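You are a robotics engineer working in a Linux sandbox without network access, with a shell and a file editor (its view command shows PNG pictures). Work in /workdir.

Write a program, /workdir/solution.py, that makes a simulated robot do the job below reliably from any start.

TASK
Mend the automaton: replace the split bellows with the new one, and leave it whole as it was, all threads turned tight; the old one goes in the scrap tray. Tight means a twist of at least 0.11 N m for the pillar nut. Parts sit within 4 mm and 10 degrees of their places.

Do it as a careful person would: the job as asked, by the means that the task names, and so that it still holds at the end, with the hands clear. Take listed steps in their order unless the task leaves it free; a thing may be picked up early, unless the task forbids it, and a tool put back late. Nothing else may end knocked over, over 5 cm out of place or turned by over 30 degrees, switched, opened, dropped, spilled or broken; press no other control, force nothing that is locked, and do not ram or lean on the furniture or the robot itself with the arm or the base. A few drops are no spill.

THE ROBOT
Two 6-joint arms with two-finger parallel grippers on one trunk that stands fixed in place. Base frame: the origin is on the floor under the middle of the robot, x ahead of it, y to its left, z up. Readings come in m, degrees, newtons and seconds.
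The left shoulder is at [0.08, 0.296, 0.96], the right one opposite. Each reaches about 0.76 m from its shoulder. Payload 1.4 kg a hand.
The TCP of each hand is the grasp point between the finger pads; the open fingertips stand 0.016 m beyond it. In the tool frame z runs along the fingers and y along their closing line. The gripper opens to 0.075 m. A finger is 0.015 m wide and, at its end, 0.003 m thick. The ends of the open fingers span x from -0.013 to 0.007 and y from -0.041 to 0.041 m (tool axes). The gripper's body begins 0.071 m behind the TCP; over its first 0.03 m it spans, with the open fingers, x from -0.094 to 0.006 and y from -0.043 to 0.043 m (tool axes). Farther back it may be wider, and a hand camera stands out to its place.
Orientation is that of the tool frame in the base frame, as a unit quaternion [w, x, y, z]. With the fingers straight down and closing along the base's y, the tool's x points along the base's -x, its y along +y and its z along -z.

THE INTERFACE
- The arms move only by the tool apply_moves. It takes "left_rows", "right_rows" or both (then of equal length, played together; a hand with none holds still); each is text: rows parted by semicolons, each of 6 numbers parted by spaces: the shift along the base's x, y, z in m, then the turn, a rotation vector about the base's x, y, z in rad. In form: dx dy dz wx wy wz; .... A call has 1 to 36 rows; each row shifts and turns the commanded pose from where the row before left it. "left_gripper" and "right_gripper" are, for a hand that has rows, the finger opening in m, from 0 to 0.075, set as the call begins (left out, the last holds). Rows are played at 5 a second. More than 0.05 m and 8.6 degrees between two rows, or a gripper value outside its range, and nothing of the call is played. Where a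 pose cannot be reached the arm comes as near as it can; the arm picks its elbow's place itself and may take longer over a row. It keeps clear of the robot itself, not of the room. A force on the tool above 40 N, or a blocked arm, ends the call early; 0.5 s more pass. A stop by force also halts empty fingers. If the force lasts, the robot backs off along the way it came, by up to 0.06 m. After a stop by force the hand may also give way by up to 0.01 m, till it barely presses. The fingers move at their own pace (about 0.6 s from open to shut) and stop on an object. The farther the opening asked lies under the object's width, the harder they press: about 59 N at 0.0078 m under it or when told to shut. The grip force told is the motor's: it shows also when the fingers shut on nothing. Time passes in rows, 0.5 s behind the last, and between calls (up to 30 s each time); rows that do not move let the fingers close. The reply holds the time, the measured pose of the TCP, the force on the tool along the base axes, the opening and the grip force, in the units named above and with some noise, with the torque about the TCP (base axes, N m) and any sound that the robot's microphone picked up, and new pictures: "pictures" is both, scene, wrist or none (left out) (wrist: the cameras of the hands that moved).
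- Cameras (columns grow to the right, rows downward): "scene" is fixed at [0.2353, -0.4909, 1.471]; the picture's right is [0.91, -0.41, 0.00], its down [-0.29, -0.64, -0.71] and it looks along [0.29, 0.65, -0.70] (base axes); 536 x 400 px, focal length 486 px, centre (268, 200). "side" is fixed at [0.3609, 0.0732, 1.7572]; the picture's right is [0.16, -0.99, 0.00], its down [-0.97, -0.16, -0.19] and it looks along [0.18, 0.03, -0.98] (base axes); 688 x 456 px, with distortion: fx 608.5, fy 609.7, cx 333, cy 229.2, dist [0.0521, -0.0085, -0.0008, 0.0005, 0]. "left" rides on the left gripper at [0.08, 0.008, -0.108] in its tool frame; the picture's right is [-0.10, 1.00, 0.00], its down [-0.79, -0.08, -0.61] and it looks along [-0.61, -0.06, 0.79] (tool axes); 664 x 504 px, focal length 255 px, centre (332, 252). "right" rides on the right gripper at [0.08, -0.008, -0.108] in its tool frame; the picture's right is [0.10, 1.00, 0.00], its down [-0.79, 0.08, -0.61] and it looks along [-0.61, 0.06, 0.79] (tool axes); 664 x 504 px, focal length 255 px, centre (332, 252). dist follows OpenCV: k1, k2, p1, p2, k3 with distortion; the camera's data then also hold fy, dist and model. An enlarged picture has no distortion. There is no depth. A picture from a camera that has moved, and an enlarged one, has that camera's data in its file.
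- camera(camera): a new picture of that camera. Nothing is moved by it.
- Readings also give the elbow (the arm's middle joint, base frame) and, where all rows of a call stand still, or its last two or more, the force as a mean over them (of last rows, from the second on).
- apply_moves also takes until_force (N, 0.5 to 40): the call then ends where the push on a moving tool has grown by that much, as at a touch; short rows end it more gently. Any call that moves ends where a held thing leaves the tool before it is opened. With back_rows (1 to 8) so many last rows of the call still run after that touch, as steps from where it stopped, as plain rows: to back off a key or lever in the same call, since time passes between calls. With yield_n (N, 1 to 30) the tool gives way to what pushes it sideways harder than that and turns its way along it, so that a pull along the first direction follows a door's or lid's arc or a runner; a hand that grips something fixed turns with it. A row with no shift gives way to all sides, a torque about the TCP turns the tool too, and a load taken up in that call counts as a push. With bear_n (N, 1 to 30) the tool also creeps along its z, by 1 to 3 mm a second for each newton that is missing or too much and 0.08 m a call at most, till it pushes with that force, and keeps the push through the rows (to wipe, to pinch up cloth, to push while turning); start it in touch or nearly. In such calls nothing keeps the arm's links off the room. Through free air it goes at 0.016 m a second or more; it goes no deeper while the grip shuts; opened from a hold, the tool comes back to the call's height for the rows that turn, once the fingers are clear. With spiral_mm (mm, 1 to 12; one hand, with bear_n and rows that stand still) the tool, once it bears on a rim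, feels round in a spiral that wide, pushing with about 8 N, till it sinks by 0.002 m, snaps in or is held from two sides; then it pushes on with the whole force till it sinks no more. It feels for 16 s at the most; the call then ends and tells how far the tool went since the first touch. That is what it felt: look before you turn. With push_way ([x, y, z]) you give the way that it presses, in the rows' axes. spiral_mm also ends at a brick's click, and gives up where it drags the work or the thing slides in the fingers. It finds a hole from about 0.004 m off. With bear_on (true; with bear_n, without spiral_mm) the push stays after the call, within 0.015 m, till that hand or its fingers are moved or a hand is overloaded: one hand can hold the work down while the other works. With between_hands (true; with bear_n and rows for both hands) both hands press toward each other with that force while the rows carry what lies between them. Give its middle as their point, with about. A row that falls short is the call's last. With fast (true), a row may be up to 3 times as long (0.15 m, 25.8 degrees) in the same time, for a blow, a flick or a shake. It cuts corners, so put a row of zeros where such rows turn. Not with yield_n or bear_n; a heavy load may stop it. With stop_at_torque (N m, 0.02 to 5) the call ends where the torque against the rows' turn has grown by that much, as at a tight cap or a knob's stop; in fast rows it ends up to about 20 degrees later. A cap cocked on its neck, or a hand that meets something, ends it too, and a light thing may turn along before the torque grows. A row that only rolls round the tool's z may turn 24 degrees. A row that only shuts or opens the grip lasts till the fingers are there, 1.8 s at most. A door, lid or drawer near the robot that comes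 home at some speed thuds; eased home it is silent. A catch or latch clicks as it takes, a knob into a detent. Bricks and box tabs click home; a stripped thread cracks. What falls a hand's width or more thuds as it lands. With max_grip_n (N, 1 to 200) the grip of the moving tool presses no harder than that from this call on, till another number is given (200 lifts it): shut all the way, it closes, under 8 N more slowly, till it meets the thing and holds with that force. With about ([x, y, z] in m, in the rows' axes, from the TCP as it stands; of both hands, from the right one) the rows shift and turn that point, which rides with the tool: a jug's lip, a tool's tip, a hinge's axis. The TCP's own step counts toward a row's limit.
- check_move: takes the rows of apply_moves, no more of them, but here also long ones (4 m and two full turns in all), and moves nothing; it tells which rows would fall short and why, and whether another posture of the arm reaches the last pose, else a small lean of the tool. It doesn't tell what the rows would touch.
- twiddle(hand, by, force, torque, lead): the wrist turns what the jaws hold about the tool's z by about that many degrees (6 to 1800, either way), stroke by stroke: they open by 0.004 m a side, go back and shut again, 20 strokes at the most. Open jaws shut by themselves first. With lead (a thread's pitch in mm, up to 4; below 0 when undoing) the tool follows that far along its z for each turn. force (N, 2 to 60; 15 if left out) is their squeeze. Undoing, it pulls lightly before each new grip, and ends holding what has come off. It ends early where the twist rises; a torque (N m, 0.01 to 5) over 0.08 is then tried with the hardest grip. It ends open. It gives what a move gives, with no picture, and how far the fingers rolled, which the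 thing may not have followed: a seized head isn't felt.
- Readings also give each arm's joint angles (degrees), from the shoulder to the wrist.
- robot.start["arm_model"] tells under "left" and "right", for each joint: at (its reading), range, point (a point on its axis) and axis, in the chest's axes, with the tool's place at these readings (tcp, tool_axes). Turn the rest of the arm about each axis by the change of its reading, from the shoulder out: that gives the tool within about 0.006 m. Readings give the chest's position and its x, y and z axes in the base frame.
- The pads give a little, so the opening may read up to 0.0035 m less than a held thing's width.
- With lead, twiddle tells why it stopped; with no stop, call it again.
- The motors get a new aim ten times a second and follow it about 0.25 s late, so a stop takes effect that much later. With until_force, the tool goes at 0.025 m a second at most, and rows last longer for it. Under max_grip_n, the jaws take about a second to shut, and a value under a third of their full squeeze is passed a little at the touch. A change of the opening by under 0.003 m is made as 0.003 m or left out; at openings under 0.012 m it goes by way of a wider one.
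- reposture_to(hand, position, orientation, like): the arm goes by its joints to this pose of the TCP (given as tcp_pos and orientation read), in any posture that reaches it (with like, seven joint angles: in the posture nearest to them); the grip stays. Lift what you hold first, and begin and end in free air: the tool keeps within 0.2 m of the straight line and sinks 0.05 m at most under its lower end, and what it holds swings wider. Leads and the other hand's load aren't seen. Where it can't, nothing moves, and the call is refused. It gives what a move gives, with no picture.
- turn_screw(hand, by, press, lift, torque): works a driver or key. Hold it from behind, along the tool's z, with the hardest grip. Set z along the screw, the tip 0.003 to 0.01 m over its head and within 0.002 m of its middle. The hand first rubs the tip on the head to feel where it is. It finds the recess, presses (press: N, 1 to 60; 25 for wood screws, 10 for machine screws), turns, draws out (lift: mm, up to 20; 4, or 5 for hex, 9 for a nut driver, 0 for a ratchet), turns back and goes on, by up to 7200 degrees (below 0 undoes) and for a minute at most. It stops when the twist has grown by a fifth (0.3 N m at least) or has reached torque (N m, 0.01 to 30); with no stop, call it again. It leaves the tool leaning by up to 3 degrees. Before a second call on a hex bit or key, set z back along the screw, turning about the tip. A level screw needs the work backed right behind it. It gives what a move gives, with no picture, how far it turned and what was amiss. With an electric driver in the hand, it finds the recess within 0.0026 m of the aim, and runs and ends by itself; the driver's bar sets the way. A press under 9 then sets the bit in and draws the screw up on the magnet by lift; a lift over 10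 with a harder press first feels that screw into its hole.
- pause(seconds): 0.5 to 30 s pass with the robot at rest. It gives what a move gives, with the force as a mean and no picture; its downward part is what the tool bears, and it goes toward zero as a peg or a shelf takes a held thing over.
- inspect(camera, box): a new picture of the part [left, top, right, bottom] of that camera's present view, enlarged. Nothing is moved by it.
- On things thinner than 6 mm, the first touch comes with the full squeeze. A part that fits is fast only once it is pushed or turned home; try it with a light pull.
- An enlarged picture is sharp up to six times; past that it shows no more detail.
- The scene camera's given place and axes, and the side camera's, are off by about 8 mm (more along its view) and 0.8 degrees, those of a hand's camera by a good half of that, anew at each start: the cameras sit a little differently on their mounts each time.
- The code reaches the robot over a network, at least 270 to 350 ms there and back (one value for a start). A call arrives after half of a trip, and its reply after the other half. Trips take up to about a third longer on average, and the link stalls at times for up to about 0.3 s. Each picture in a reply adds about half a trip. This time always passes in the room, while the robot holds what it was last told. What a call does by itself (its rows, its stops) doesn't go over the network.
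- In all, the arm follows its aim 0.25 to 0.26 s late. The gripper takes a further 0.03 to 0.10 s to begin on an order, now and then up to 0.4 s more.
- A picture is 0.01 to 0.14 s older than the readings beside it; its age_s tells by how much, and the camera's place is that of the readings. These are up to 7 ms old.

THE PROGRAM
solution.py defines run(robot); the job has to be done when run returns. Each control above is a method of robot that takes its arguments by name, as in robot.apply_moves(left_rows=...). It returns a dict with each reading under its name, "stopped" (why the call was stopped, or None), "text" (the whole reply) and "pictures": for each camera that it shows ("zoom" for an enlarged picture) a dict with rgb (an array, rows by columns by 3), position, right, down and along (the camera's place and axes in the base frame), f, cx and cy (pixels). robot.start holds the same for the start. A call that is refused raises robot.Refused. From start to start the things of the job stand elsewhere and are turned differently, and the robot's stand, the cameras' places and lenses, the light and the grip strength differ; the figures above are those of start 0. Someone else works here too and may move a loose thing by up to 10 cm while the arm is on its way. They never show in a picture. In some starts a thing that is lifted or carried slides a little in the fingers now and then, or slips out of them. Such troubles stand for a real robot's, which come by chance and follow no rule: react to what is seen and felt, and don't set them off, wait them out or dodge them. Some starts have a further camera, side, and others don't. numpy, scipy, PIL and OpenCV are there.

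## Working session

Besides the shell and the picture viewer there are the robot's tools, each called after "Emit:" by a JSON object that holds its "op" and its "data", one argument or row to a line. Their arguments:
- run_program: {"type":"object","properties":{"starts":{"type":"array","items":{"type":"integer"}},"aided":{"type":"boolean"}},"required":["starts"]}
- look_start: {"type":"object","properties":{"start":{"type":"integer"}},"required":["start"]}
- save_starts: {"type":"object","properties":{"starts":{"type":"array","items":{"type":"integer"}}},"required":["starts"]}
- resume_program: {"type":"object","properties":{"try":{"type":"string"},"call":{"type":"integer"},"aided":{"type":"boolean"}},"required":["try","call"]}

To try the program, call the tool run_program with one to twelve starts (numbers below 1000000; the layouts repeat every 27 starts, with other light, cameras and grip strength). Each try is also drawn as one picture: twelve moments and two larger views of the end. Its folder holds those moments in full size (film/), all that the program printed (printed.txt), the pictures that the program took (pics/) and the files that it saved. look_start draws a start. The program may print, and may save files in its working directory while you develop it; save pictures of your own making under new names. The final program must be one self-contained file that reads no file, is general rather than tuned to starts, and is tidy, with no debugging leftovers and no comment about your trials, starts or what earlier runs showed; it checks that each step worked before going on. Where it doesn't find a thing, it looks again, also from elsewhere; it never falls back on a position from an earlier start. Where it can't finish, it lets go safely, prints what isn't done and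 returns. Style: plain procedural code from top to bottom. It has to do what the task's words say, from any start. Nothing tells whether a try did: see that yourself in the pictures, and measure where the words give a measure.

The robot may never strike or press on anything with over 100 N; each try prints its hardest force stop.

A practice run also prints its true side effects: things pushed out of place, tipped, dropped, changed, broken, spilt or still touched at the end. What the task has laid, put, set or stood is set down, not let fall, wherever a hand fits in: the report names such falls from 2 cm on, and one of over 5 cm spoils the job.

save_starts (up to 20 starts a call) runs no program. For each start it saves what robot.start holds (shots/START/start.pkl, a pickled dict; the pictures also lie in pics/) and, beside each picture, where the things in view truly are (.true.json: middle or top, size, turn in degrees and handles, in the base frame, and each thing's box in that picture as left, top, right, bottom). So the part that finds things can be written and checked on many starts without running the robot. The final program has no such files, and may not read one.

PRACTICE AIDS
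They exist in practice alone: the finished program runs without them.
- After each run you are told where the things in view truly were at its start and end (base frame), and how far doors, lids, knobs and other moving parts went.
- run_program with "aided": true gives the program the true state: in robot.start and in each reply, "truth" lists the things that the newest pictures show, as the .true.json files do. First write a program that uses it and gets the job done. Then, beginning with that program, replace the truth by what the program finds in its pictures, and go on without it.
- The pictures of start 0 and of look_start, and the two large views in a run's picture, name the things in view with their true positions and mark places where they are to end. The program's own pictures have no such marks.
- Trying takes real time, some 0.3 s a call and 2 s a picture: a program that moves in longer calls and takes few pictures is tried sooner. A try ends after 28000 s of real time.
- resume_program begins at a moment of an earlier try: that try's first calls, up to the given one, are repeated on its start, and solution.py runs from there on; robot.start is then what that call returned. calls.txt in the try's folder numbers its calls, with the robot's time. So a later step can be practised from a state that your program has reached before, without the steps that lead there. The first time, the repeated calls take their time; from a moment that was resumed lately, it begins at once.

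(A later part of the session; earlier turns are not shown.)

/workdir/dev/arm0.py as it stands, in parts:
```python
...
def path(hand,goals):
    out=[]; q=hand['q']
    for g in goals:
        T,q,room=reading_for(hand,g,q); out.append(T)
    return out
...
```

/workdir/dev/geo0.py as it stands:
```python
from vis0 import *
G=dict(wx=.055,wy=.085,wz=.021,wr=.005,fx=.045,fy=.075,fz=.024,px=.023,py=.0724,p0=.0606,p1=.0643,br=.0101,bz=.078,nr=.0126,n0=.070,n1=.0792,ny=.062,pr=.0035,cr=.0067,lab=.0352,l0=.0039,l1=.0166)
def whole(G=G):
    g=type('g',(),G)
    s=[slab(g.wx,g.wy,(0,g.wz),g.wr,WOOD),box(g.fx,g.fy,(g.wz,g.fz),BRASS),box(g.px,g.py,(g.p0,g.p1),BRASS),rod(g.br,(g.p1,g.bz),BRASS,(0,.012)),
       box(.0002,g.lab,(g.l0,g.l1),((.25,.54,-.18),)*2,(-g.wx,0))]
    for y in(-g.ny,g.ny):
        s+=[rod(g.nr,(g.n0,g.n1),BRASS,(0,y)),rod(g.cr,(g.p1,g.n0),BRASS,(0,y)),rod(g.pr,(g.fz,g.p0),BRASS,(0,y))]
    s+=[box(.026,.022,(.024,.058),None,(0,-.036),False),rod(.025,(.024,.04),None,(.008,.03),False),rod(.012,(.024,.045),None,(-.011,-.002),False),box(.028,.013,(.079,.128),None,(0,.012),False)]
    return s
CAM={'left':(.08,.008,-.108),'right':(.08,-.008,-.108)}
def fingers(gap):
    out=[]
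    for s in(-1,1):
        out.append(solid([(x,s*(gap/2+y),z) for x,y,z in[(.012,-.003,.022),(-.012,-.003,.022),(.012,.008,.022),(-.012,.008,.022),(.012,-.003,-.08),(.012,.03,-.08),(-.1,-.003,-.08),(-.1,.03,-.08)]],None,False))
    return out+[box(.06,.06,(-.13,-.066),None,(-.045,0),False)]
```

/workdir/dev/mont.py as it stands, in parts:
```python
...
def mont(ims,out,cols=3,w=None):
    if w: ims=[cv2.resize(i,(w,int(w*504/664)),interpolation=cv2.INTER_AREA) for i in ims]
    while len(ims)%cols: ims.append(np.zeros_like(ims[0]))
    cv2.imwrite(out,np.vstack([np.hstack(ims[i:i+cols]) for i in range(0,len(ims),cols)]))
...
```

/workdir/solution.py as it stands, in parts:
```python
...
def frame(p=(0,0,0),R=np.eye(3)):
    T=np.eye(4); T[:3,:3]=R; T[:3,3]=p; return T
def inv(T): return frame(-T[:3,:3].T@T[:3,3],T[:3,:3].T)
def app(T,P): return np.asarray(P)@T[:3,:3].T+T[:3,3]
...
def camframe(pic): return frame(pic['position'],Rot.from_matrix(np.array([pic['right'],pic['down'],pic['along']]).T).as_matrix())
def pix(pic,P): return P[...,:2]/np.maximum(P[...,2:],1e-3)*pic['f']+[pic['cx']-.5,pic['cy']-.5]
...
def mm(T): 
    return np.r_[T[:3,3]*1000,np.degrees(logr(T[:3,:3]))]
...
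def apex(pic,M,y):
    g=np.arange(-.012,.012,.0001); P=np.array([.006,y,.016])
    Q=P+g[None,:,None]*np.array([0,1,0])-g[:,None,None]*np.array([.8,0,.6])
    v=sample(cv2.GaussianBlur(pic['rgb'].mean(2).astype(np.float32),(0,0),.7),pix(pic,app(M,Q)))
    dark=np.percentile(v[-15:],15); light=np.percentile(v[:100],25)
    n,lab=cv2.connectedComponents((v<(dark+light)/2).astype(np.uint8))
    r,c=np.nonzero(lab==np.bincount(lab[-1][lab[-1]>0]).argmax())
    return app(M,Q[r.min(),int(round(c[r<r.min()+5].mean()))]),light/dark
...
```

```bash
cd /workdir && ls dev runs && cat dev/mk.sh && wc -l dev/*.py
```

```text
dev:
arm0.py
base0.py
e1.py
e2.py
e3.py
geo0.py
kin.py
m_scene0.png
m_scene1.png
m_side0.png
m_side1.png
mk.sh
mont.py
out.png
vis0.py

runs:
002_start0
003_start8
004_start0
004_start8
005_start0
006_start0
007_start0
008_start0
008_start3
008_start8
008_start9
#!/bin/bash
# usage: mk.sh experiment.py
cd /workdir; (cat dev/vis0.py; sed -n '2,/^CAM=/p' dev/geo0.py | grep -v '^CAM='; cat dev/arm0.py; cat $1; echo '
_run=run
def run(robot):
    try: _run(robot)
    finally: dump()') > solution.py; python3 -c "import solution"
  146 dev/arm0.py
   55 dev/base0.py
   16 dev/e1.py
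   24 dev/e2.py
   30 dev/e3.py
   16 dev/geo0.py
   40 dev/kin.py
   11 dev/mont.py
  138 dev/vis0.py
  476 total
```

```bash
cd /workdir && cat dev/vis0.py dev/geo0.py
```

```text
import numpy as np, cv2
from scipy.spatial import ConvexHull
from scipy.spatial.transform import Rotation as Rot
def rv(v): return Rot.from_rotvec(v).as_matrix()
def logr(R): return Rot.from_matrix(R).as_rotvec()
def frame(p=(0,0,0),R=np.eye(3)):
    T=np.eye(4); T[:3,:3]=R; T[:3,3]=p; return T
def inv(T): return frame(-T[:3,:3].T@T[:3,3],T[:3,:3].T)
def app(T,P): return np.asarray(P)@T[:3,:3].T+T[:3,3]
def step(x): return frame(x[:3],rv(x[3:]))
def unstep(T): return np.r_[T[:3,3],logr(T[:3,:3])]
def camframe(pic): return frame(pic['position'],Rot.from_matrix(np.array([pic['right'],pic['down'],pic['along']]).T).as_matrix())
def pix(pic,P): return P[...,:2]/np.maximum(P[...,2:],1e-3)*pic['f']+[pic['cx']-.5,pic['cy']-.5]
def rays(pic,U): return np.concatenate([(U-[pic['cx']-.5,pic['cy']-.5])/pic['f'],np.ones(U.shape[:-1]+(1,))],-1)
# colour: (top, side) in (log r/g, log g/b, log light)
TABLE=((-.05,-.05,.3),)*2
WOOD=((.32,.2,-.35),(.25,.1,-.5))
BRASS=((.35,.87,.1),(.43,1.05,-.2))
STEEL=((.15,.2,.2),(.18,.27,0))
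PINE=((.33,.55,.5),(.38,.55,.1))
FOLDS=((.12,.2,.1),)*2
OLD=((.3,.26,-.7),)*2
DARK=((.09,.11,-.7),)*2
def solid(points,colour,use=True):
    P=np.array(points,float); hull=ConvexHull(P)
    e=[(i,j,*np.delete(s,k)) for i,s in enumerate(hull.simplices) for k,j in enumerate(hull.neighbors[i]) if j>i and hull.equations[i,:3]@hull.equations[j,:3]<.9999]
    e=np.array(e)
    return dict(planes=np.unique(hull.equations.round(7),axis=0),ends=P[e[:,2:]],normals=hull.equations[e[:,:2],:3],colour=colour,use=use)
def box(x,y,z,colour,at=(0,0),use=True):
    return solid([(at[0]+a*x,at[1]+b*y,c) for a in(-1,1) for b in(-1,1) for c in z],colour,use)
def rod(r,z,colour,at=(0,0),use=True,n=32):
    r=np.broadcast_to(r,len(z)); a=np.arange(n)*2*np.pi/n
    return solid([(at[0]+q*np.cos(t),at[1]+q*np.sin(t),c) for t in a for q,c in zip(r,z)],colour,use)
def slab(x,y,z,r,colour):
    d=np.array([(np.cos(a)*np.cos(b),np.sin(a)*np.cos(b),np.sin(b)) for a in np.radians([0,30,60,90]) for b in np.radians([0,30,60,90])])
    c=np.array([x,y,(z[1]-z[0])/2])-r
    return solid([(c+r*v)*(a,b,s)+(0,0,np.mean(z)) for v in d for a in(-1,1) for b in(-1,1) for s in(-1,1)],colour)
def cast(world,D):
    """world: list of (solids,pose in camera). returns depth, colour, owner"""
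    depth=np.full(len(D),9.); col=np.tile(np.array(TABLE[0]),(len(D),1)); who=np.full(len(D),-1)
    for k,(solids,T) in enumerate(world):
        eye=inv(T)[:3,3]; d=D@T[:3,:3]
        for s in solids:
            n=s['planes'][:,:3]; den=d@n.T; den[np.abs(den)<1e-9]=1e-9
            t=-(n@eye+s['planes'][:,3])/den
            tin=np.where(den<0,t,-9); face=tin.argmax(1); t0=tin.max(1); t1=np.where(den>0,t,9).min(1)
            hit=(t0<t1)&(t0>0)&(t0<depth)
            depth[hit]=t0[hit]; who[hit]=k
            col[hit]=np.nan if s['colour'] is None else np.where(n[face[hit],2:]>.7,s['colour'][0],s['colour'][1])
    return depth,col,who
def outline(solids,T,gap):
    eye=inv(T)[:3,3]; P=[];A=[]
    for s in solids:
        if not s['use']: continue
        front=np.einsum('ijk,ik->ij',s['normals'],eye-s['ends'][:,0])>0
        sharp=np.einsum('ik,ik->i',s['normals'][:,0],s['normals'][:,1])<.6
        E=s['ends'][(front[:,0]!=front[:,1])|(front[:,0]&sharp)]
        if not len(E): continue
        v=E[:,1]-E[:,0]; l=np.linalg.norm(v,axis=1); c=np.cumsum(l)
        at=np.arange(gap/2,c[-1],gap); i=np.searchsorted(c,at)
        P.append(E[i,1]-v[i]*((c[i]-at)/l[i])[:,None]); A.append(v[i]/l[i,None])
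    return np.vstack(P),np.vstack(A)
def tone(pic):
    if 'tone' not in pic:
        v=np.log(cv2.GaussianBlur(pic['rgb'].astype(np.float32),(0,0),.8)+10)
        pic['tone']=np.dstack([v[...,0]-v[...,1],v[...,1]-v[...,2],np.log(np.exp(v).mean(2)/100)])
    return pic['tone']
WEIGHT=np.array([2.,1.,.7])
def sample(im,U): return cv2.remap(im,U[...,0].astype(np.float32),U[...,1].astype(np.float32),cv2.INTER_LINEAR,borderMode=cv2.BORDER_REPLICATE)
def probes(pic,solids,T,others,gap):
    P,A=outline(solids,T,gap)
    C=app(T,P); U=pix(pic,C); t=pix(pic,app(T,P+1e-4*A))-U
    N=t[:,::-1]*(1,-1)/np.maximum(np.linalg.norm(t,axis=1,keepdims=True),1e-9)
    h,w=pic['rgb'].shape[:2]
    ok=(C[:,2]>.02)&(U>4).all(1)&(U<(w-5,h-5)).all(1)
    P,C,U,N=P[ok],C[ok],U[ok],N[ok]
    world=[(solids,T)]+others
    d1,c1,_=cast(world,rays(pic,U+1.5*N)); d0,c0,_=cast(world,rays(pic,U-1.5*N)); dm,_,_=cast(world,rays(pic,U))
    diff=(c1-c0)*WEIGHT
    ok=(dm>C[:,2]-.0008)&(np.nan_to_num(np.linalg.norm(diff,axis=1))>.15)
    return P[ok],U[ok],N[ok],diff[ok]
def seek(pic,U,N,diff,reach):
    s=np.arange(-reach-2,reach+3)
    line=sample(tone(pic),U[:,None]+N[:,None]*s[:,None])*WEIGHT
    size=np.linalg.norm(diff,axis=1)
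    g=np.einsum('ijk,ik->ij',line[:,2:]-line[:,:-2],diff/size[:,None]**2)
    score=np.minimum(g[:,1:-1],.6)*np.exp(-.5*(s[2:-2]/reach)**2)*((g[:,1:-1]>=g[:,:-2])&(g[:,1:-1]>=g[:,2:]))
    k=score.argmax(1)+1; i=np.arange(len(U)); a,b,c=g[i,k-1],g[i,k],g[i,k+1]
    off=s[k+1]+np.clip(.5*(a-c)/np.minimum(a-2*b+c,-1e-6),-.5,.5)
    return off,(score.max(1)>.1)*np.minimum(size,.8)
def fit(pics,solids,T0,others,sigma,reach=(.006,.003,.0015,.0008),gap=.002,start=None):
    T=T0 if start is None else start
    for rr in reach:
        obs=[]
        for pic in pics:
            P,U,N,diff=probes(pic,solids,T,others(T),gap)
            if not len(P): continue
            scale=pic['f']/np.median(app(T,P)[:,2])
            off,w=seek(pic,U,N,diff,int(max(3,rr*scale)))
            obs.append((pic,P,U+N*off[:,None],N,w,max(.7,rr*scale/4)))
        def res(T): return np.concatenate([((pix(pic,app(T,P))-V)*N).sum(1)/c for pic,P,V,N,w,c in obs])
        w0=np.concatenate([o[4] for o in obs])
        for it in range(8):
            r=res(T); J=np.array([(res(T@step(e*1e-5))-r)/1e-5 for e in np.eye(6)]).T
            w=w0/(1+r*r)**(1 if it<3 else 1.5)*.3
            H=J.T@(J*w[:,None])+np.diag(1/np.square(sigma))
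            T=T@step(-np.linalg.solve(H,J.T@(w*r)+unstep(inv(T0)@T)/np.square(sigma)))
    r=res(T)
    return T,((w0>0)&(np.abs(r)<1.5)).mean(),len(r),obs
def shift_search(pic,solids,T,others,span,gap=.004):
    """best shift of the picture, as a turn of the camera"""
    best=(-1,T)
    im=cv2.GaussianBlur(tone(pic),(0,0),1.5)*WEIGHT.astype(np.float32)
    P,U,N,diff=probes(pic,solids,T,others(T),gap)
    size=np.linalg.norm(diff,axis=1); s=np.arange(-span,span+1,2.)
    G=np.stack(np.meshgrid(s,s),-1).reshape(-1,2); c=U.mean(0)
    for roll in np.radians([-4,0,4]):
        for z in(.94,1,1.06):
            V=(U-c)@(z*rv([0,0,roll])[:2,:2]).T+c
            a=V[:,None]+G
            g=np.einsum('ijk,ik->ij',sample(im,a+2*N[:,None])-sample(im,a-2*N[:,None]),diff/size[:,None]**2)
            sc=(np.clip(g,-.2,.5)*np.minimum(size,.8)[:,None]).sum(0)/np.minimum(size,.8).sum()
            if sc.max()>best[0]: best=(sc.max(),V+G[sc.argmax()])
    V=best[1]; T0=T
    for it in range(8):
        res=lambda T:(pix(pic,app(T,P))-V).ravel()
        r=res(T); J=np.array([(res(T@step(e*1e-5))-r)/1e-5 for e in np.eye(6)]).T
        T=T@step(-np.linalg.solve(J.T@J+1e-3*np.eye(6),J.T@r))
    return T,best[0]
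def draw(pic,world,obs=None,k=1):
    im=pic['rgb'][:,:,::-1].copy(); im=cv2.resize(im,None,fx=k,fy=k,interpolation=cv2.INTER_CUBIC)
    for solids,T in world:
        if not any(s['use'] for s in solids): continue
        P,A=outline(solids,T,.0008); C=app(T,P); U=pix(pic,C)
        ok=cast(world,rays(pic,U))[0]>C[:,2]-.0008
        for u in (U[ok]+.5)*k-.5:
            if 0<=u[0]<im.shape[1]-1 and 0<=u[1]<im.shape[0]-1: im[int(round(u[1])),int(round(u[0]))]=(0,255,0)
    return im
from vis0 import *
G=dict(wx=.055,wy=.085,wz=.021,wr=.005,fx=.045,fy=.075,fz=.024,px=.023,py=.0724,p0=.0606,p1=.0643,br=.0101,bz=.078,nr=.0126,n0=.070,n1=.0792,ny=.062,pr=.0035,cr=.0067,lab=.0352,l0=.0039,l1=.0166)
def whole(G=G):
    g=type('g',(),G)
    s=[slab(g.wx,g.wy,(0,g.wz),g.wr,WOOD),box(g.fx,g.fy,(g.wz,g.fz),BRASS),box(g.px,g.py,(g.p0,g.p1),BRASS),rod(g.br,(g.p1,g.bz),BRASS,(0,.012)),
       box(.0002,g.lab,(g.l0,g.l1),((.25,.54,-.18),)*2,(-g.wx,0))]
    for y in(-g.ny,g.ny):
        s+=[rod(g.nr,(g.n0,g.n1),BRASS,(0,y)),rod(g.cr,(g.p1,g.n0),BRASS,(0,y)),rod(g.pr,(g.fz,g.p0),BRASS,(0,y))]
    s+=[box(.026,.022,(.024,.058),None,(0,-.036),False),rod(.025,(.024,.04),None,(.008,.03),False),rod(.012,(.024,.045),None,(-.011,-.002),False),box(.028,.013,(.079,.128),None,(0,.012),False)]
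    return s
CAM={'left':(.08,.008,-.108),'right':(.08,-.008,-.108)}
def fingers(gap):
    out=[]
    for s in(-1,1):
        out.append(solid([(x,s*(gap/2+y),z) for x,y,z in[(.012,-.003,.022),(-.012,-.003,.022),(.012,.008,.022),(-.012,.008,.022),(.012,-.003,-.08),(.012,.03,-.08),(-.1,-.003,-.08),(-.1,.03,-.08)]],None,False))
    return out+[box(.06,.06,(-.13,-.066),None,(-.045,0),False)]
```

```bash
cd /workdir && cat dev/arm0.py dev/e3.py dev/mont.py
```

```text
import pickle
np.set_printoptions(precision=2,suppress=True,linewidth=200)
LOG=[]
def say(*a):
    with open('log.txt','a') as f: print(*a,file=f)
def dump(): pickle.dump([{**l,'pic':{k:v for k,v in l['pic'].items() if k!='tone'}} for l in LOG],open('log.pkl','wb'))
def mm(T): 
    return np.r_[T[:3,3]*1000,np.degrees(logr(T[:3,:3]))]
JOINTS=[0,1,3,4,5,6]
DOWN=np.diag([-1.,1,-1])
PINCH=frame((0,0,.010))
def yawed(deg,p=(0,0,0)): return frame(p,rv([0,0,np.radians(deg)]))
def grasp(p,yaw,tilt): return yawed(yaw,p)@frame(R=rv([0,-np.radians(tilt),0])@DOWN)@inv(PINCH)
def moved(T,d): return frame(d)@T
def gap_to(A,B): return np.r_[B[:3,3]-A[:3,3],logr(B[:3,:3]@A[:3,:3].T)]
def nudged(T,e): return frame(T[:3,3]+e[:3],rv(e[3:])@T[:3,:3])
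def chain(hand,q):
    m=hand['model']; T=frame(hand['chest']); axes=[]; points=[]
    for i,a in zip(JOINTS,q):
        axis=np.array(m['axis'][i])/np.linalg.norm(m['axis'][i]); p=np.array(m['point'][i])
        axes.append(T[:3,:3]@axis); points.append(app(T,p))
        T=T@frame(p,rv(axis*np.radians(a-m['at'][i])))@frame(-p)
    T=T@frame(m['tcp'],Rot.from_matrix(np.array(m['tool_axes']).T).as_matrix())
    return T,np.vstack([np.cross(axes,T[:3,3]-np.array(points)).T,np.array(axes).T])
def solve(hand,goal,q=None):
    lim=np.array(hand['model']['range'])[JOINTS]; lim[2,0]=16
    q=hand['q'] if q is None else q
    for it in range(40):
        T,J=chain(hand,q); e=gap_to(T,goal)
        if np.abs(e).max()<2e-4: return q,np.minimum(q-lim[:,0],lim[:,1]-q).min()
        d=np.degrees(np.linalg.solve(J.T@J+1e-5*np.eye(6),J.T@e))
        q=np.clip(q+d*min(1,20/np.abs(d).max()),lim[:,0],lim[:,1])
    return q,-1
def levers(hand,q):
    T,J=chain(hand,q); R=T[:3,:3]; arm=T[:3,3]-(.06,np.sign(hand['model']['point'][0][1])*.3,.92); Z=np.zeros((3,3))
    return np.hstack([J*.05,np.block([[np.eye(3)*.015,np.cross(np.eye(3),arm).T*.025],[Z,np.eye(3)*.025]]),np.block([[R*.005,Z],[Z,R*.01]])])
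WANDER=np.diag(np.square([.003]*3+[.004]*3)); DRIFT=np.diag(np.square([.0005]*3+[.002]*3)); NOISE=np.diag(np.square([.0002]*3+[.002]*3))
def kernel(a,b):
    return a['F']@b['F'].T+WANDER*np.exp(-.5*np.sum(((a['q']-b['q'])/(25,25,25,25,25,50))**2))+DRIFT*np.exp(-abs(a['n']-b['n'])/3)
def add_mark(hand,true):
    marks=hand['marks']
    marks.append(dict(q=hand['q'],F=levers(hand,hand['q']),n=len(marks),e=gap_to(hand['read'],true)))
    K=np.block([[kernel(a,b) for b in marks] for a in marks])+np.kron(np.eye(len(marks)),NOISE)
    hand['alpha']=np.linalg.solve(K,np.concatenate([m['e'] for m in marks]))
def error_at(hand,q):
    if not hand['marks']: return np.zeros(6)
    a=dict(q=q,F=levers(hand,q),n=len(hand['marks'])-1)
    return np.hstack([kernel(a,b) for b in hand['marks']])@hand['alpha']
def true_pose(hand): return nudged(hand['read'],error_at(hand,hand['q']))
def reading_for(hand,goal,q=None):
    q=hand['q'] if q is None else q
    for it in range(2):
        q,room=solve(hand,nudged(goal,-error_at(hand,q)),q)
    return nudged(goal,-error_at(hand,q)),q,room
def take_reply(hand,r):
    n=hand['name']; w,x,y,z=r[n+'_orientation']
    hand.update(read=frame(r[n+'_tcp_pos'],Rot.from_quat([x,y,z,w]).as_matrix()),q=np.array(r[n+'_joint angles'])[JOINTS],gap=r[n+'_finger_gap'],reply=r)
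def new_hand(robot,name):
    hand=dict(robot=robot,name=name,model=robot.start['arm_model'][name],chest=robot.start['chest position'],marks=[])
    take_reply(hand,robot.start); hand['cmd']=hand['read']
    hand['mount']=inv(camframe(robot.start['pictures'][name]))@hand['read']
    return hand
def play(hand,poses,grip=None,rest=0,pace=.03,**kw):
    rows=[]; T=hand['cmd']
    for P in poses:
        e=gap_to(T,P); n=int(np.ceil(max(np.linalg.norm(e[:3])/pace,np.linalg.norm(e[3:])/.13,1e-6)))
        rows+=[e/n]*n; T=P
    rows+=[np.zeros(6)]*rest
    if grip is not None: kw[hand['name']+'_gripper']=float(grip)
    for i in range(0,len(rows),36):
        r=hand['robot'].apply_moves(**{hand['name']+'_rows':';'.join(' '.join('%.6f'%v for v in e) for e in rows[i:i+36])},**kw)
        take_reply(hand,r)
        if r['stopped'] or 'short by' in r['text']:
            say('STOP',r['stopped'],[l for l in r['text'].split('\n') if 'short by' in l]); hand['cmd']=hand['read']; return False
    hand['cmd']=T
    return True
def path(hand,goals):
    out=[]; q=hand['q']
    for g in goals:
        T,q,room=reading_for(hand,g,q); out.append(T)
    return out
def glide(hand,*goals,**kw): return play(hand,path(hand,goals),**kw)
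def settle(hand,goal,tol=.0006,tries=6):
    want=reading_for(hand,goal)[0]
    for it in range(tries):
        e=gap_to(hand['read'],want)
        if np.linalg.norm(e[:2])<tol and abs(e[2])<2*tol: break
        play(hand,[nudged(hand['cmd'],e*.6)])
    return it
def squeeze(hand,gap,force=200): return play(hand,[],grip=gap,rest=1,max_grip_n=force)
def eye(hand): return true_pose(hand)@inv(hand['mount'])
def zoom(hand,P,tag='',least=112):
    """P: points in camera frame"""
    U=pix(hand['lens'],np.atleast_2d(P)); lo,hi=np.clip(U.min(0),0,(664,504)),np.clip(U.max(0),0,(664,504))
    w=min(max(hi[0]-lo[0]+16,(hi[1]-lo[1]+16)*664/504,least),664); size=np.array([w,w*504/664])
    corner=np.clip((lo+hi-size)/2,0,(664,504)-size)
    r=hand['robot'].inspect(camera=hand['name'],box=[int(v) for v in np.r_[corner,corner+size]])
    pic=r['pictures']['zoom']; LOG.append(dict(tag=tag,pic=pic,truth=r.get('truth'),true=true_pose(hand),mount=hand['mount'],gap=hand['gap'],read=hand['read'],q=hand['q']))
    return pic
def corners(x,y,z,at=(0,0)): return np.array([(at[0]+a*x,at[1]+b*y,c) for a in(-1,1) for b in(-1,1) for c in z])
def apex(pic,M,y):
    g=np.arange(-.012,.012,.0001); P=np.array([.006,y,.016])
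    Q=P+g[None,:,None]*np.array([0,1,0])-g[:,None,None]*np.array([.8,0,.6])
    v=sample(cv2.GaussianBlur(pic['rgb'].mean(2).astype(np.float32),(0,0),.7),pix(pic,app(M,Q)))
    dark=np.percentile(v[-15:],15); light=np.percentile(v[:100],25)
    n,lab=cv2.connectedComponents((v<(dark+light)/2).astype(np.uint8))
    r,c=np.nonzero(lab==np.bincount(lab[-1][lab[-1]>0]).argmax())
    return app(M,Q[r.min(),int(round(c[r<r.min()+5].mean()))]),light/dark
def calibrate(hand):
    M=hand['mount']; y=hand['gap']/2+.00185
    pic=zoom(hand,app(M,corners(.014,y+.012,(.008,.024),(.006,0))),'tips')
    (a,ca),(b,cb)=apex(pic,M,-y),apex(pic,M,y)
    k=2*y/np.linalg.norm(b-a)
    hand['mount']=frame(k*(a+b)/2-M[:3,:3]@(.006,0,.016),M[:3,:3])
    say('mount',mm(inv(M)@hand['mount']),ca,cb,'skew',1000*M[:3,:3].T@(b-a))
def fingers(hand):
    g=hand['gap']/2
    out=[solid([(x,s*(g+y),z) for x,y,z in[(.007,-.0006,.017),(-.0075,-.0006,.017),(.007,.004,.017),(-.0075,.004,.017),(.007,-.0006,-.08),(.007,.027,-.08),(-.105,-.0006,-.08),(-.105,.027,-.08)]],None,False) for s in(-1,1)]
    return out+[box(.06,.06,(-.13,-.064),None,(-.045,0),False)],hand['mount']
def locate(hand,B,model,wide=False,others=lambda T:[],pics=()):
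    T0=inv(eye(hand))@B
    pic=zoom(hand,app(T0,corners(.06,.09,(0,.08))*(1.4 if wide else 1)),'bed')
    o=lambda T:[fingers(hand)]+others(T)
    T=shift_search(pic,model,T0,o,70)[0] if wide else T0
    T,q,n,_=fit([pic,*pics],model,T,o,[.05]*3+[.3]*3,reach=(.005,.003,.0015,.0008))
    true=B@inv(T)@hand['mount']
    e=gap_to(true_pose(hand),true); say('locate q %.2f n %d'%(q,n),'innov',np.r_[e[:3]*1000,np.degrees(e[3:])])
    add_mark(hand,true); LOG[-1]['T']=T
    return T
def state(hand,tag,B=np.eye(4)):
    r=hand['reply']; n=hand['name']; T=inv(B)@true_pose(hand)@PINCH
    e=gap_to(hand['read'],hand['cmd'])
    say('%-10s'%tag,'t',r['time_s'],'pinch',T[:3,3]*1000,'yaw %.1f'%np.degrees(np.arctan2(-T[0,1],T[1,1])),'lag',np.r_[e[:3]*1000,np.degrees(e[3:])],'F',r[n+'_force'],r[n+'_torque'],'gap',hand['gap'],r[n+'_grasp_force'],[l for l in r['text'].split('\n') if 'sound' in l or 'heard' in l] or '')
def truth(robot,name,cam='scene'):
    r=robot.camera(camera=cam)
    return [(t['centre'],t['yaw'],t['tilt']) for t in r['truth'] if t['name']==name and 'centre' in t]
def thing(robot,n): return [t for t in robot.start['truth'] if t['name']==n and 'centre' in t][0]
def opening(robot):
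    L=new_hand(robot,'left'); R=new_hand(robot,'right')
    for h in(L,R): h['lens']={k:robot.start['pictures'][h['name']][k] for k in('f','cx','cy')}
    B=frame(np.r_[thing(robot,'movement bed')['centre'][:2],.74])
    play(R,[grasp((.30,-.33,1.0),0,10)])
    play(L,[grasp((.30,.30,.95),0,0)],rest=1); calibrate(L)
    W=whole()
    glide(L,B@grasp((-.06,0,.2),0,25),rest=1); locate(L,B,W,True)
    return L,R,B,W
import time
def tr(L,names):
    zoom(L,app(L['mount'],corners(.035,.035,(0,.04))),'nut')
    say('   TRUTH',[(t['name'][:8],t['centre'],t['yaw'],t['tilt']) for t in LOG[-1]['truth'] if t['name'] in names])
def run(robot):
    t0=time.time(); say('wall',t0%10000)
    L,R,B,W=opening(robot); say('wall',time.time()-t0,L['reply']['time_s'])
    N=np.array([0,.062,.0745]); tilt=15
    squeeze(L,.034)
    for yaw in(50,0,-70):
        glide(L,B@grasp(N+(0,0,.07),yaw,tilt),rest=1); locate(L,B,W)
    g=B@grasp(N+(0,0,.02),-70,tilt); glide(L,g,rest=1); locate(L,B,W)
    g=B@grasp(N,-70,tilt); glide(L,g,pace=.01); settle(L,g); locate(L,B,W); settle(L,g)
    say('wall',time.time()-t0,L['reply']['time_s'])
    for per in(8,12,20,24):
        ys=np.linspace(-70,50,int(120/per)+1)
        for grip,yy,z in((0,ys,4),(.034,ys[::-1],2)):
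            P=path(L,[B@grasp(N,y,tilt) for y in yy[1:]]); rows=[np.zeros(6)]*z+[gap_to(a,b) for a,b in zip([L['cmd']]+P,P)]
            t1=time.time(); s1=L['reply']['time_s']
            r=robot.apply_moves(left_rows=';'.join(' '.join('%.6f'%v for v in e) for e in rows),left_gripper=grip,max_grip_n=30,fast=per>8); take_reply(L,r); L['cmd']=P[-1]
            state(L,'per %d'%per,B); say('    dt wall %.1f sim %.1f rows %d'%(time.time()-t1,r['time_s']-s1,len(rows)),r['stopped'])
        tr(L,('pillar nut','movement bed'))
    glide(L,B@grasp(N+(0,0,.08),-70,tilt))
    F=np.array([0,.012,.103])
    glide(L,B@grasp(F+(0,0,.05),0,25),grip=.04,rest=1); locate(L,B,W)
    g=B@grasp(F,0,25); glide(L,g,pace=.01); settle(L,g); locate(L,B,W); settle(L,g)
    squeeze(L,0,25); state(L,'finch',B)
    for dz in(3,6,9,12,16,20):
        glide(L,B@grasp(F+(0,0,dz/1000),0,25),rest=1); state(L,'pull%d'%dz,B); tr(L,('clockwork finch','movement bed'))
    say('wall',time.time()-t0,L['reply']['time_s'],time.time()%10000)
import pickle,sys,numpy as np,cv2
def mont(ims,out,cols=3,w=None):
    if w: ims=[cv2.resize(i,(w,int(w*504/664)),interpolation=cv2.INTER_AREA) for i in ims]
    while len(ims)%cols: ims.append(np.zeros_like(ims[0]))
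    cv2.imwrite(out,np.vstack([np.hstack(ims[i:i+cols]) for i in range(0,len(ims),cols)]))
if __name__=='__main__':
    L=pickle.load(open(sys.argv[1]+'/log.pkl','rb'))
    idx=eval(sys.argv[2]); ims=[]
    for i in idx:
        im=L[i]['pic']['rgb'][:,:,::-1].copy(); im=cv2.resize(im,(664,504)); cv2.putText(im,'%d %s'%(i,L[i]['tag']),(5,20),0,0.6,(0,255,0),2); ims.append(im)
    mont(ims,'dev/out.png',int(sys.argv[3]) if len(sys.argv)>3 else 3,int(sys.argv[4]) if len(sys.argv)>4 else None)
```

```bash
cd /workdir && python3 - <<'E'
import sys; sys.path.insert(0,'dev')
import pickle,cv2,numpy as np
from mont import mont
ims=[]
for s in (0,8,9,3):
    L=pickle.load(open(f'runs/008_start{s}/log.pkl','rb'))
    im=L[0]['pic']['rgb'][:,:,::-1].copy(); print(im.shape, L[0]['pic']['f'],L[0]['gap']); ims.append(cv2.resize(im,(664,504)))
mont(ims,'dev/out.png',2)
E
head -5 runs/008_start*/log.txt; nproc; free -g
```

```text
(504, 664, 3) 773.2 0.075
(504, 664, 3) 773.2 0.0751
(504, 664, 3) 773.2 0.075
(504, 664, 3) 775.7 0.075
==> runs/008_start0/log.txt <==
wall 2451.7122654914856
mount [ 5.88  2.47 -3.66  0.    0.    0.  ] 3.7108643 2.9605255 skew [-0.08 82.4  -0.06]
locate q 0.91 n 728 innov [-5.07 -1.41  4.14 -5.08 -1.    1.78]
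wall 6.847189903259277 7.9
locate q 0.79 n 410 innov [-0.38 -0.52 -2.04  0.17 -0.42  0.12]

==> runs/008_start3/log.txt <==
wall 2451.7617797851562
mount [  5.45  -4.07 -15.48   0.     0.     0.  ] 1.4975135 3.1929574 skew [-0.88 88.3  -0.66]
locate q 0.91 n 733 innov [-13.97  -4.8   11.28   0.14  -2.42   2.27]
wall 6.0911033153533936 6.9
locate q 0.34 n 469 innov [ -8.3  -10.5   22.14  -1.31  -0.09  -1.29]

==> runs/008_start8/log.txt <==
wall 2451.868726491928
mount [  6.66  -3.45 -14.86   0.     0.     0.  ] 2.220975 2.584521 skew [-4.64 88.4  -3.48]
locate q 0.92 n 741 innov [-6.96  8.37 -2.66  6.84  2.42 -4.94]
wall 6.664990425109863 7.9
locate q 0.45 n 376 innov [-4.52  4.53 -4.34 -1.92 -4.41 -0.88]

==> runs/008_start9/log.txt <==
wall 2452.0624883174896
mount [  6.62  -3.59 -11.25   0.     0.     0.  ] 2.6461575 2.5908053 skew [-1.2 86.5 -0.9]
locate q 0.93 n 737 innov [-8.56  5.68  3.33  2.89  2.23 -2.6 ]
wall 6.85919976234436 8.4
locate q 0.33 n 432 innov [ 3.45 -0.02  4.49 -1.46  3.98 -1.11]
2
               total        used        free      shared  buff/cache   available
Mem:               3           0           3           0           0           3
Swap:              0           0           0
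```

View /workdir/dev/out.png

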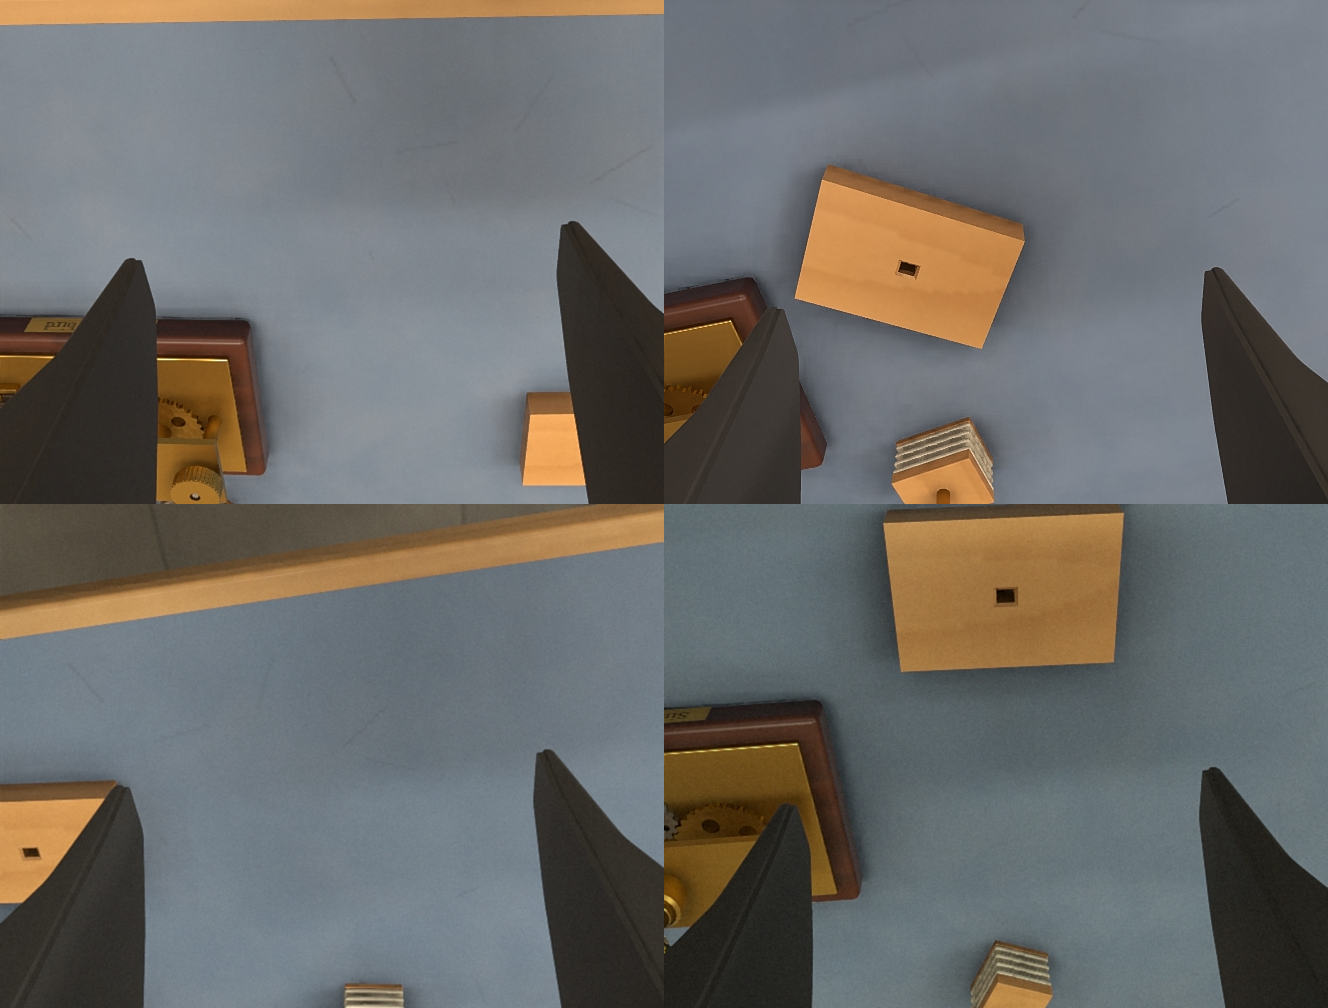

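View /workdir/start0/pics/000_scene.png

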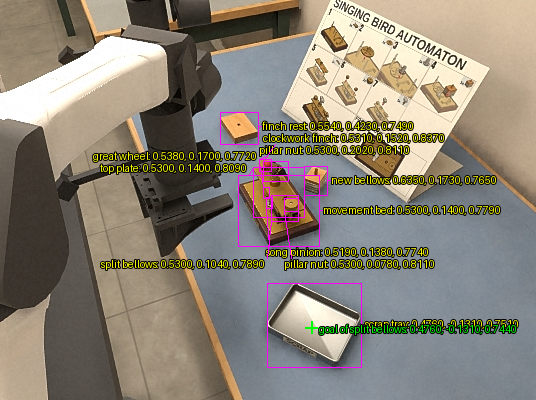

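```bash
cd /workdir && python3 - <<'E'
import sys; sys.path.insert(0,'dev')
import pickle,cv2,numpy as np
from mont import mont
from solution import *
ims=[]
for s in (0,8,9,3):
    L=pickle.load(open(f'runs/008_start{s}/log.pkl','rb'))
    l=L[0]; pic=l['pic']; M=l['mount']; y=l['gap']/2+.00185
    print(s,'cam in tool',mm(inv(M)), pic['f'],pic['cx'],pic['cy'])
    im=pic['rgb'][:,:,::-1].copy()
    for yy in(-y,y):
        a,c=apex(pic,M,yy); u=pix(pic,a); cv2.circle(im,tuple(int(v) for v in u),4,(0,0,255),1)
        u=pix(pic,app(M,[.006,yy,.016])); cv2.circle(im,tuple(int(v) for v in u),4,(0,255,0),1); print(app(M,[.006,yy,.016]))
    ims.append(im)
mont(ims,'dev/out.png',2)
for s in range(20):
    st=pickle.load(open(f'shots/{s}/start.pkl','rb'))
    o=[]
    for n in('left','right'):
        w,x,y,z=st[n+'_orientation']; T=frame(st[n+'_tcp_pos'],Rot.from_quat([x,y,z,w]).as_matrix())
        o+=[mm(inv(T)@camframe(st['pictures'][n])),st['pictures'][n]['f']]
    print(s,*o)
E
```

```text
0 cam in tool [  80.04    7.16 -108.26  -28.37  -31.45   91.74] 773.2 335.0 352.2
[-0.04 -0.01  0.15]
[ 0.04 -0.02  0.14]
8 cam in tool [  79.79    6.64 -108.31  -28.45  -31.35   91.74] 773.2 332.0 352.2
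[-0.04 -0.01  0.15]
[ 0.04 -0.02  0.14]
9 cam in tool [  79.74    6.59 -108.26  -28.33  -31.35   91.81] 773.2 332.0 352.2
[-0.04 -0.01  0.15]
[ 0.04 -0.02  0.14]
3 cam in tool [  80.06    6.87 -108.38  -28.49  -31.22   91.77] 775.7 335.0 351.0
[-0.04 -0.01  0.15]
[ 0.04 -0.02  0.14]
0 [  80.04    7.16 -108.26  -28.37  -31.45   91.74] 254.7 [  79.23   -7.93 -107.56  -30.53  -27.72   81.1 ] 254.7
1 [  80.06    6.73 -108.12  -28.51  -31.33   91.65] 254.7 [  79.47   -7.88 -107.65  -30.55  -27.71   81.09] 254.7
2 [  79.84    7.02 -108.26  -28.35  -31.4    91.91] 254.7 [  79.53   -7.97 -107.71  -30.57  -27.75   81.19] 254.7
3 [  80.06    6.87 -108.38  -28.49  -31.22   91.77] 254.7 [  79.53   -7.81 -108.17  -30.48  -27.68   81.12] 254.7
4 [  80.      7.03 -108.27  -28.56  -31.34   91.76] 254.7 [  79.8    -7.74 -107.76  -30.61  -27.74   81.08] 254.7
5 [  79.77    6.89 -108.33  -28.46  -31.42   91.72] 254.7 [  79.55   -7.71 -107.31  -30.69  -27.8    81.15] 254.7
6 [  79.81    7.04 -108.31  -28.39  -31.41   91.77] 254.7 [  79.57   -8.1  -108.02  -30.45  -27.74   81.06] 254.7
7 [  79.93    7.08 -108.1   -28.51  -31.35   91.8 ] 254.7 [  79.4    -7.86 -108.04  -30.61  -27.69   81.17] 254.7
8 [  79.79    6.64 -108.31  -28.45  -31.35   91.74] 254.7 [  76.49   -7.54 -103.88  -30.54  -27.77   81.01] 254.7
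9 [  79.74    6.59 -108.26  -28.33  -31.35   91.81] 254.7 [  80.59   -7.9  -107.36  -30.55  -27.77   81.15] 254.7
10 [  79.94    6.63 -108.15  -28.56  -31.32   91.85] 254.7 [  81.08   -7.9  -106.74  -30.65  -27.79   81.1 ] 254.7
11 [  79.65    7.25 -108.43  -28.43  -31.34   91.73] 254.7 [  79.5    -7.99 -107.81  -30.7   -27.64   81.11] 254.7
12 [  80.02    6.83 -108.18  -28.45  -31.3    91.79] 254.7 [  79.82   -7.83 -107.62  -30.51  -27.73   81.11] 254.7
13 [  79.9     6.83 -108.17  -28.44  -31.36   91.75] 254.7 [  79.5    -8.04 -107.76  -30.54  -27.7    81.15] 254.7
14 [  79.92    7.09 -108.45  -28.36  -31.33   91.82] 254.7 [  79.76   -7.96 -107.51  -30.55  -27.73   81.11] 254.7
15 [  79.73    6.59 -108.18  -28.52  -31.4    91.6 ] 254.7 [  79.46   -7.83 -107.74  -30.6   -27.83   80.99] 254.7
16 [  79.7     6.86 -108.45  -28.39  -31.3    91.75] 254.7 [  79.75   -7.71 -107.81  -30.52  -27.82   81.  ] 254.7
17 [  79.85    6.92 -108.67  -28.37  -31.33   91.78] 254.7 [  79.65   -7.91 -107.61  -30.58  -27.73   81.16] 254.7
18 [  78.14    6.63 -106.2   -28.49  -31.33   91.81] 254.7 [  79.72   -7.81 -107.83  -30.55  -27.75   81.19] 254.7
19 [  79.7     6.81 -108.28  -28.38  -31.34   91.68] 254.7 [  79.68   -7.85 -107.91  -30.39  -27.69   80.98] 254.7
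```

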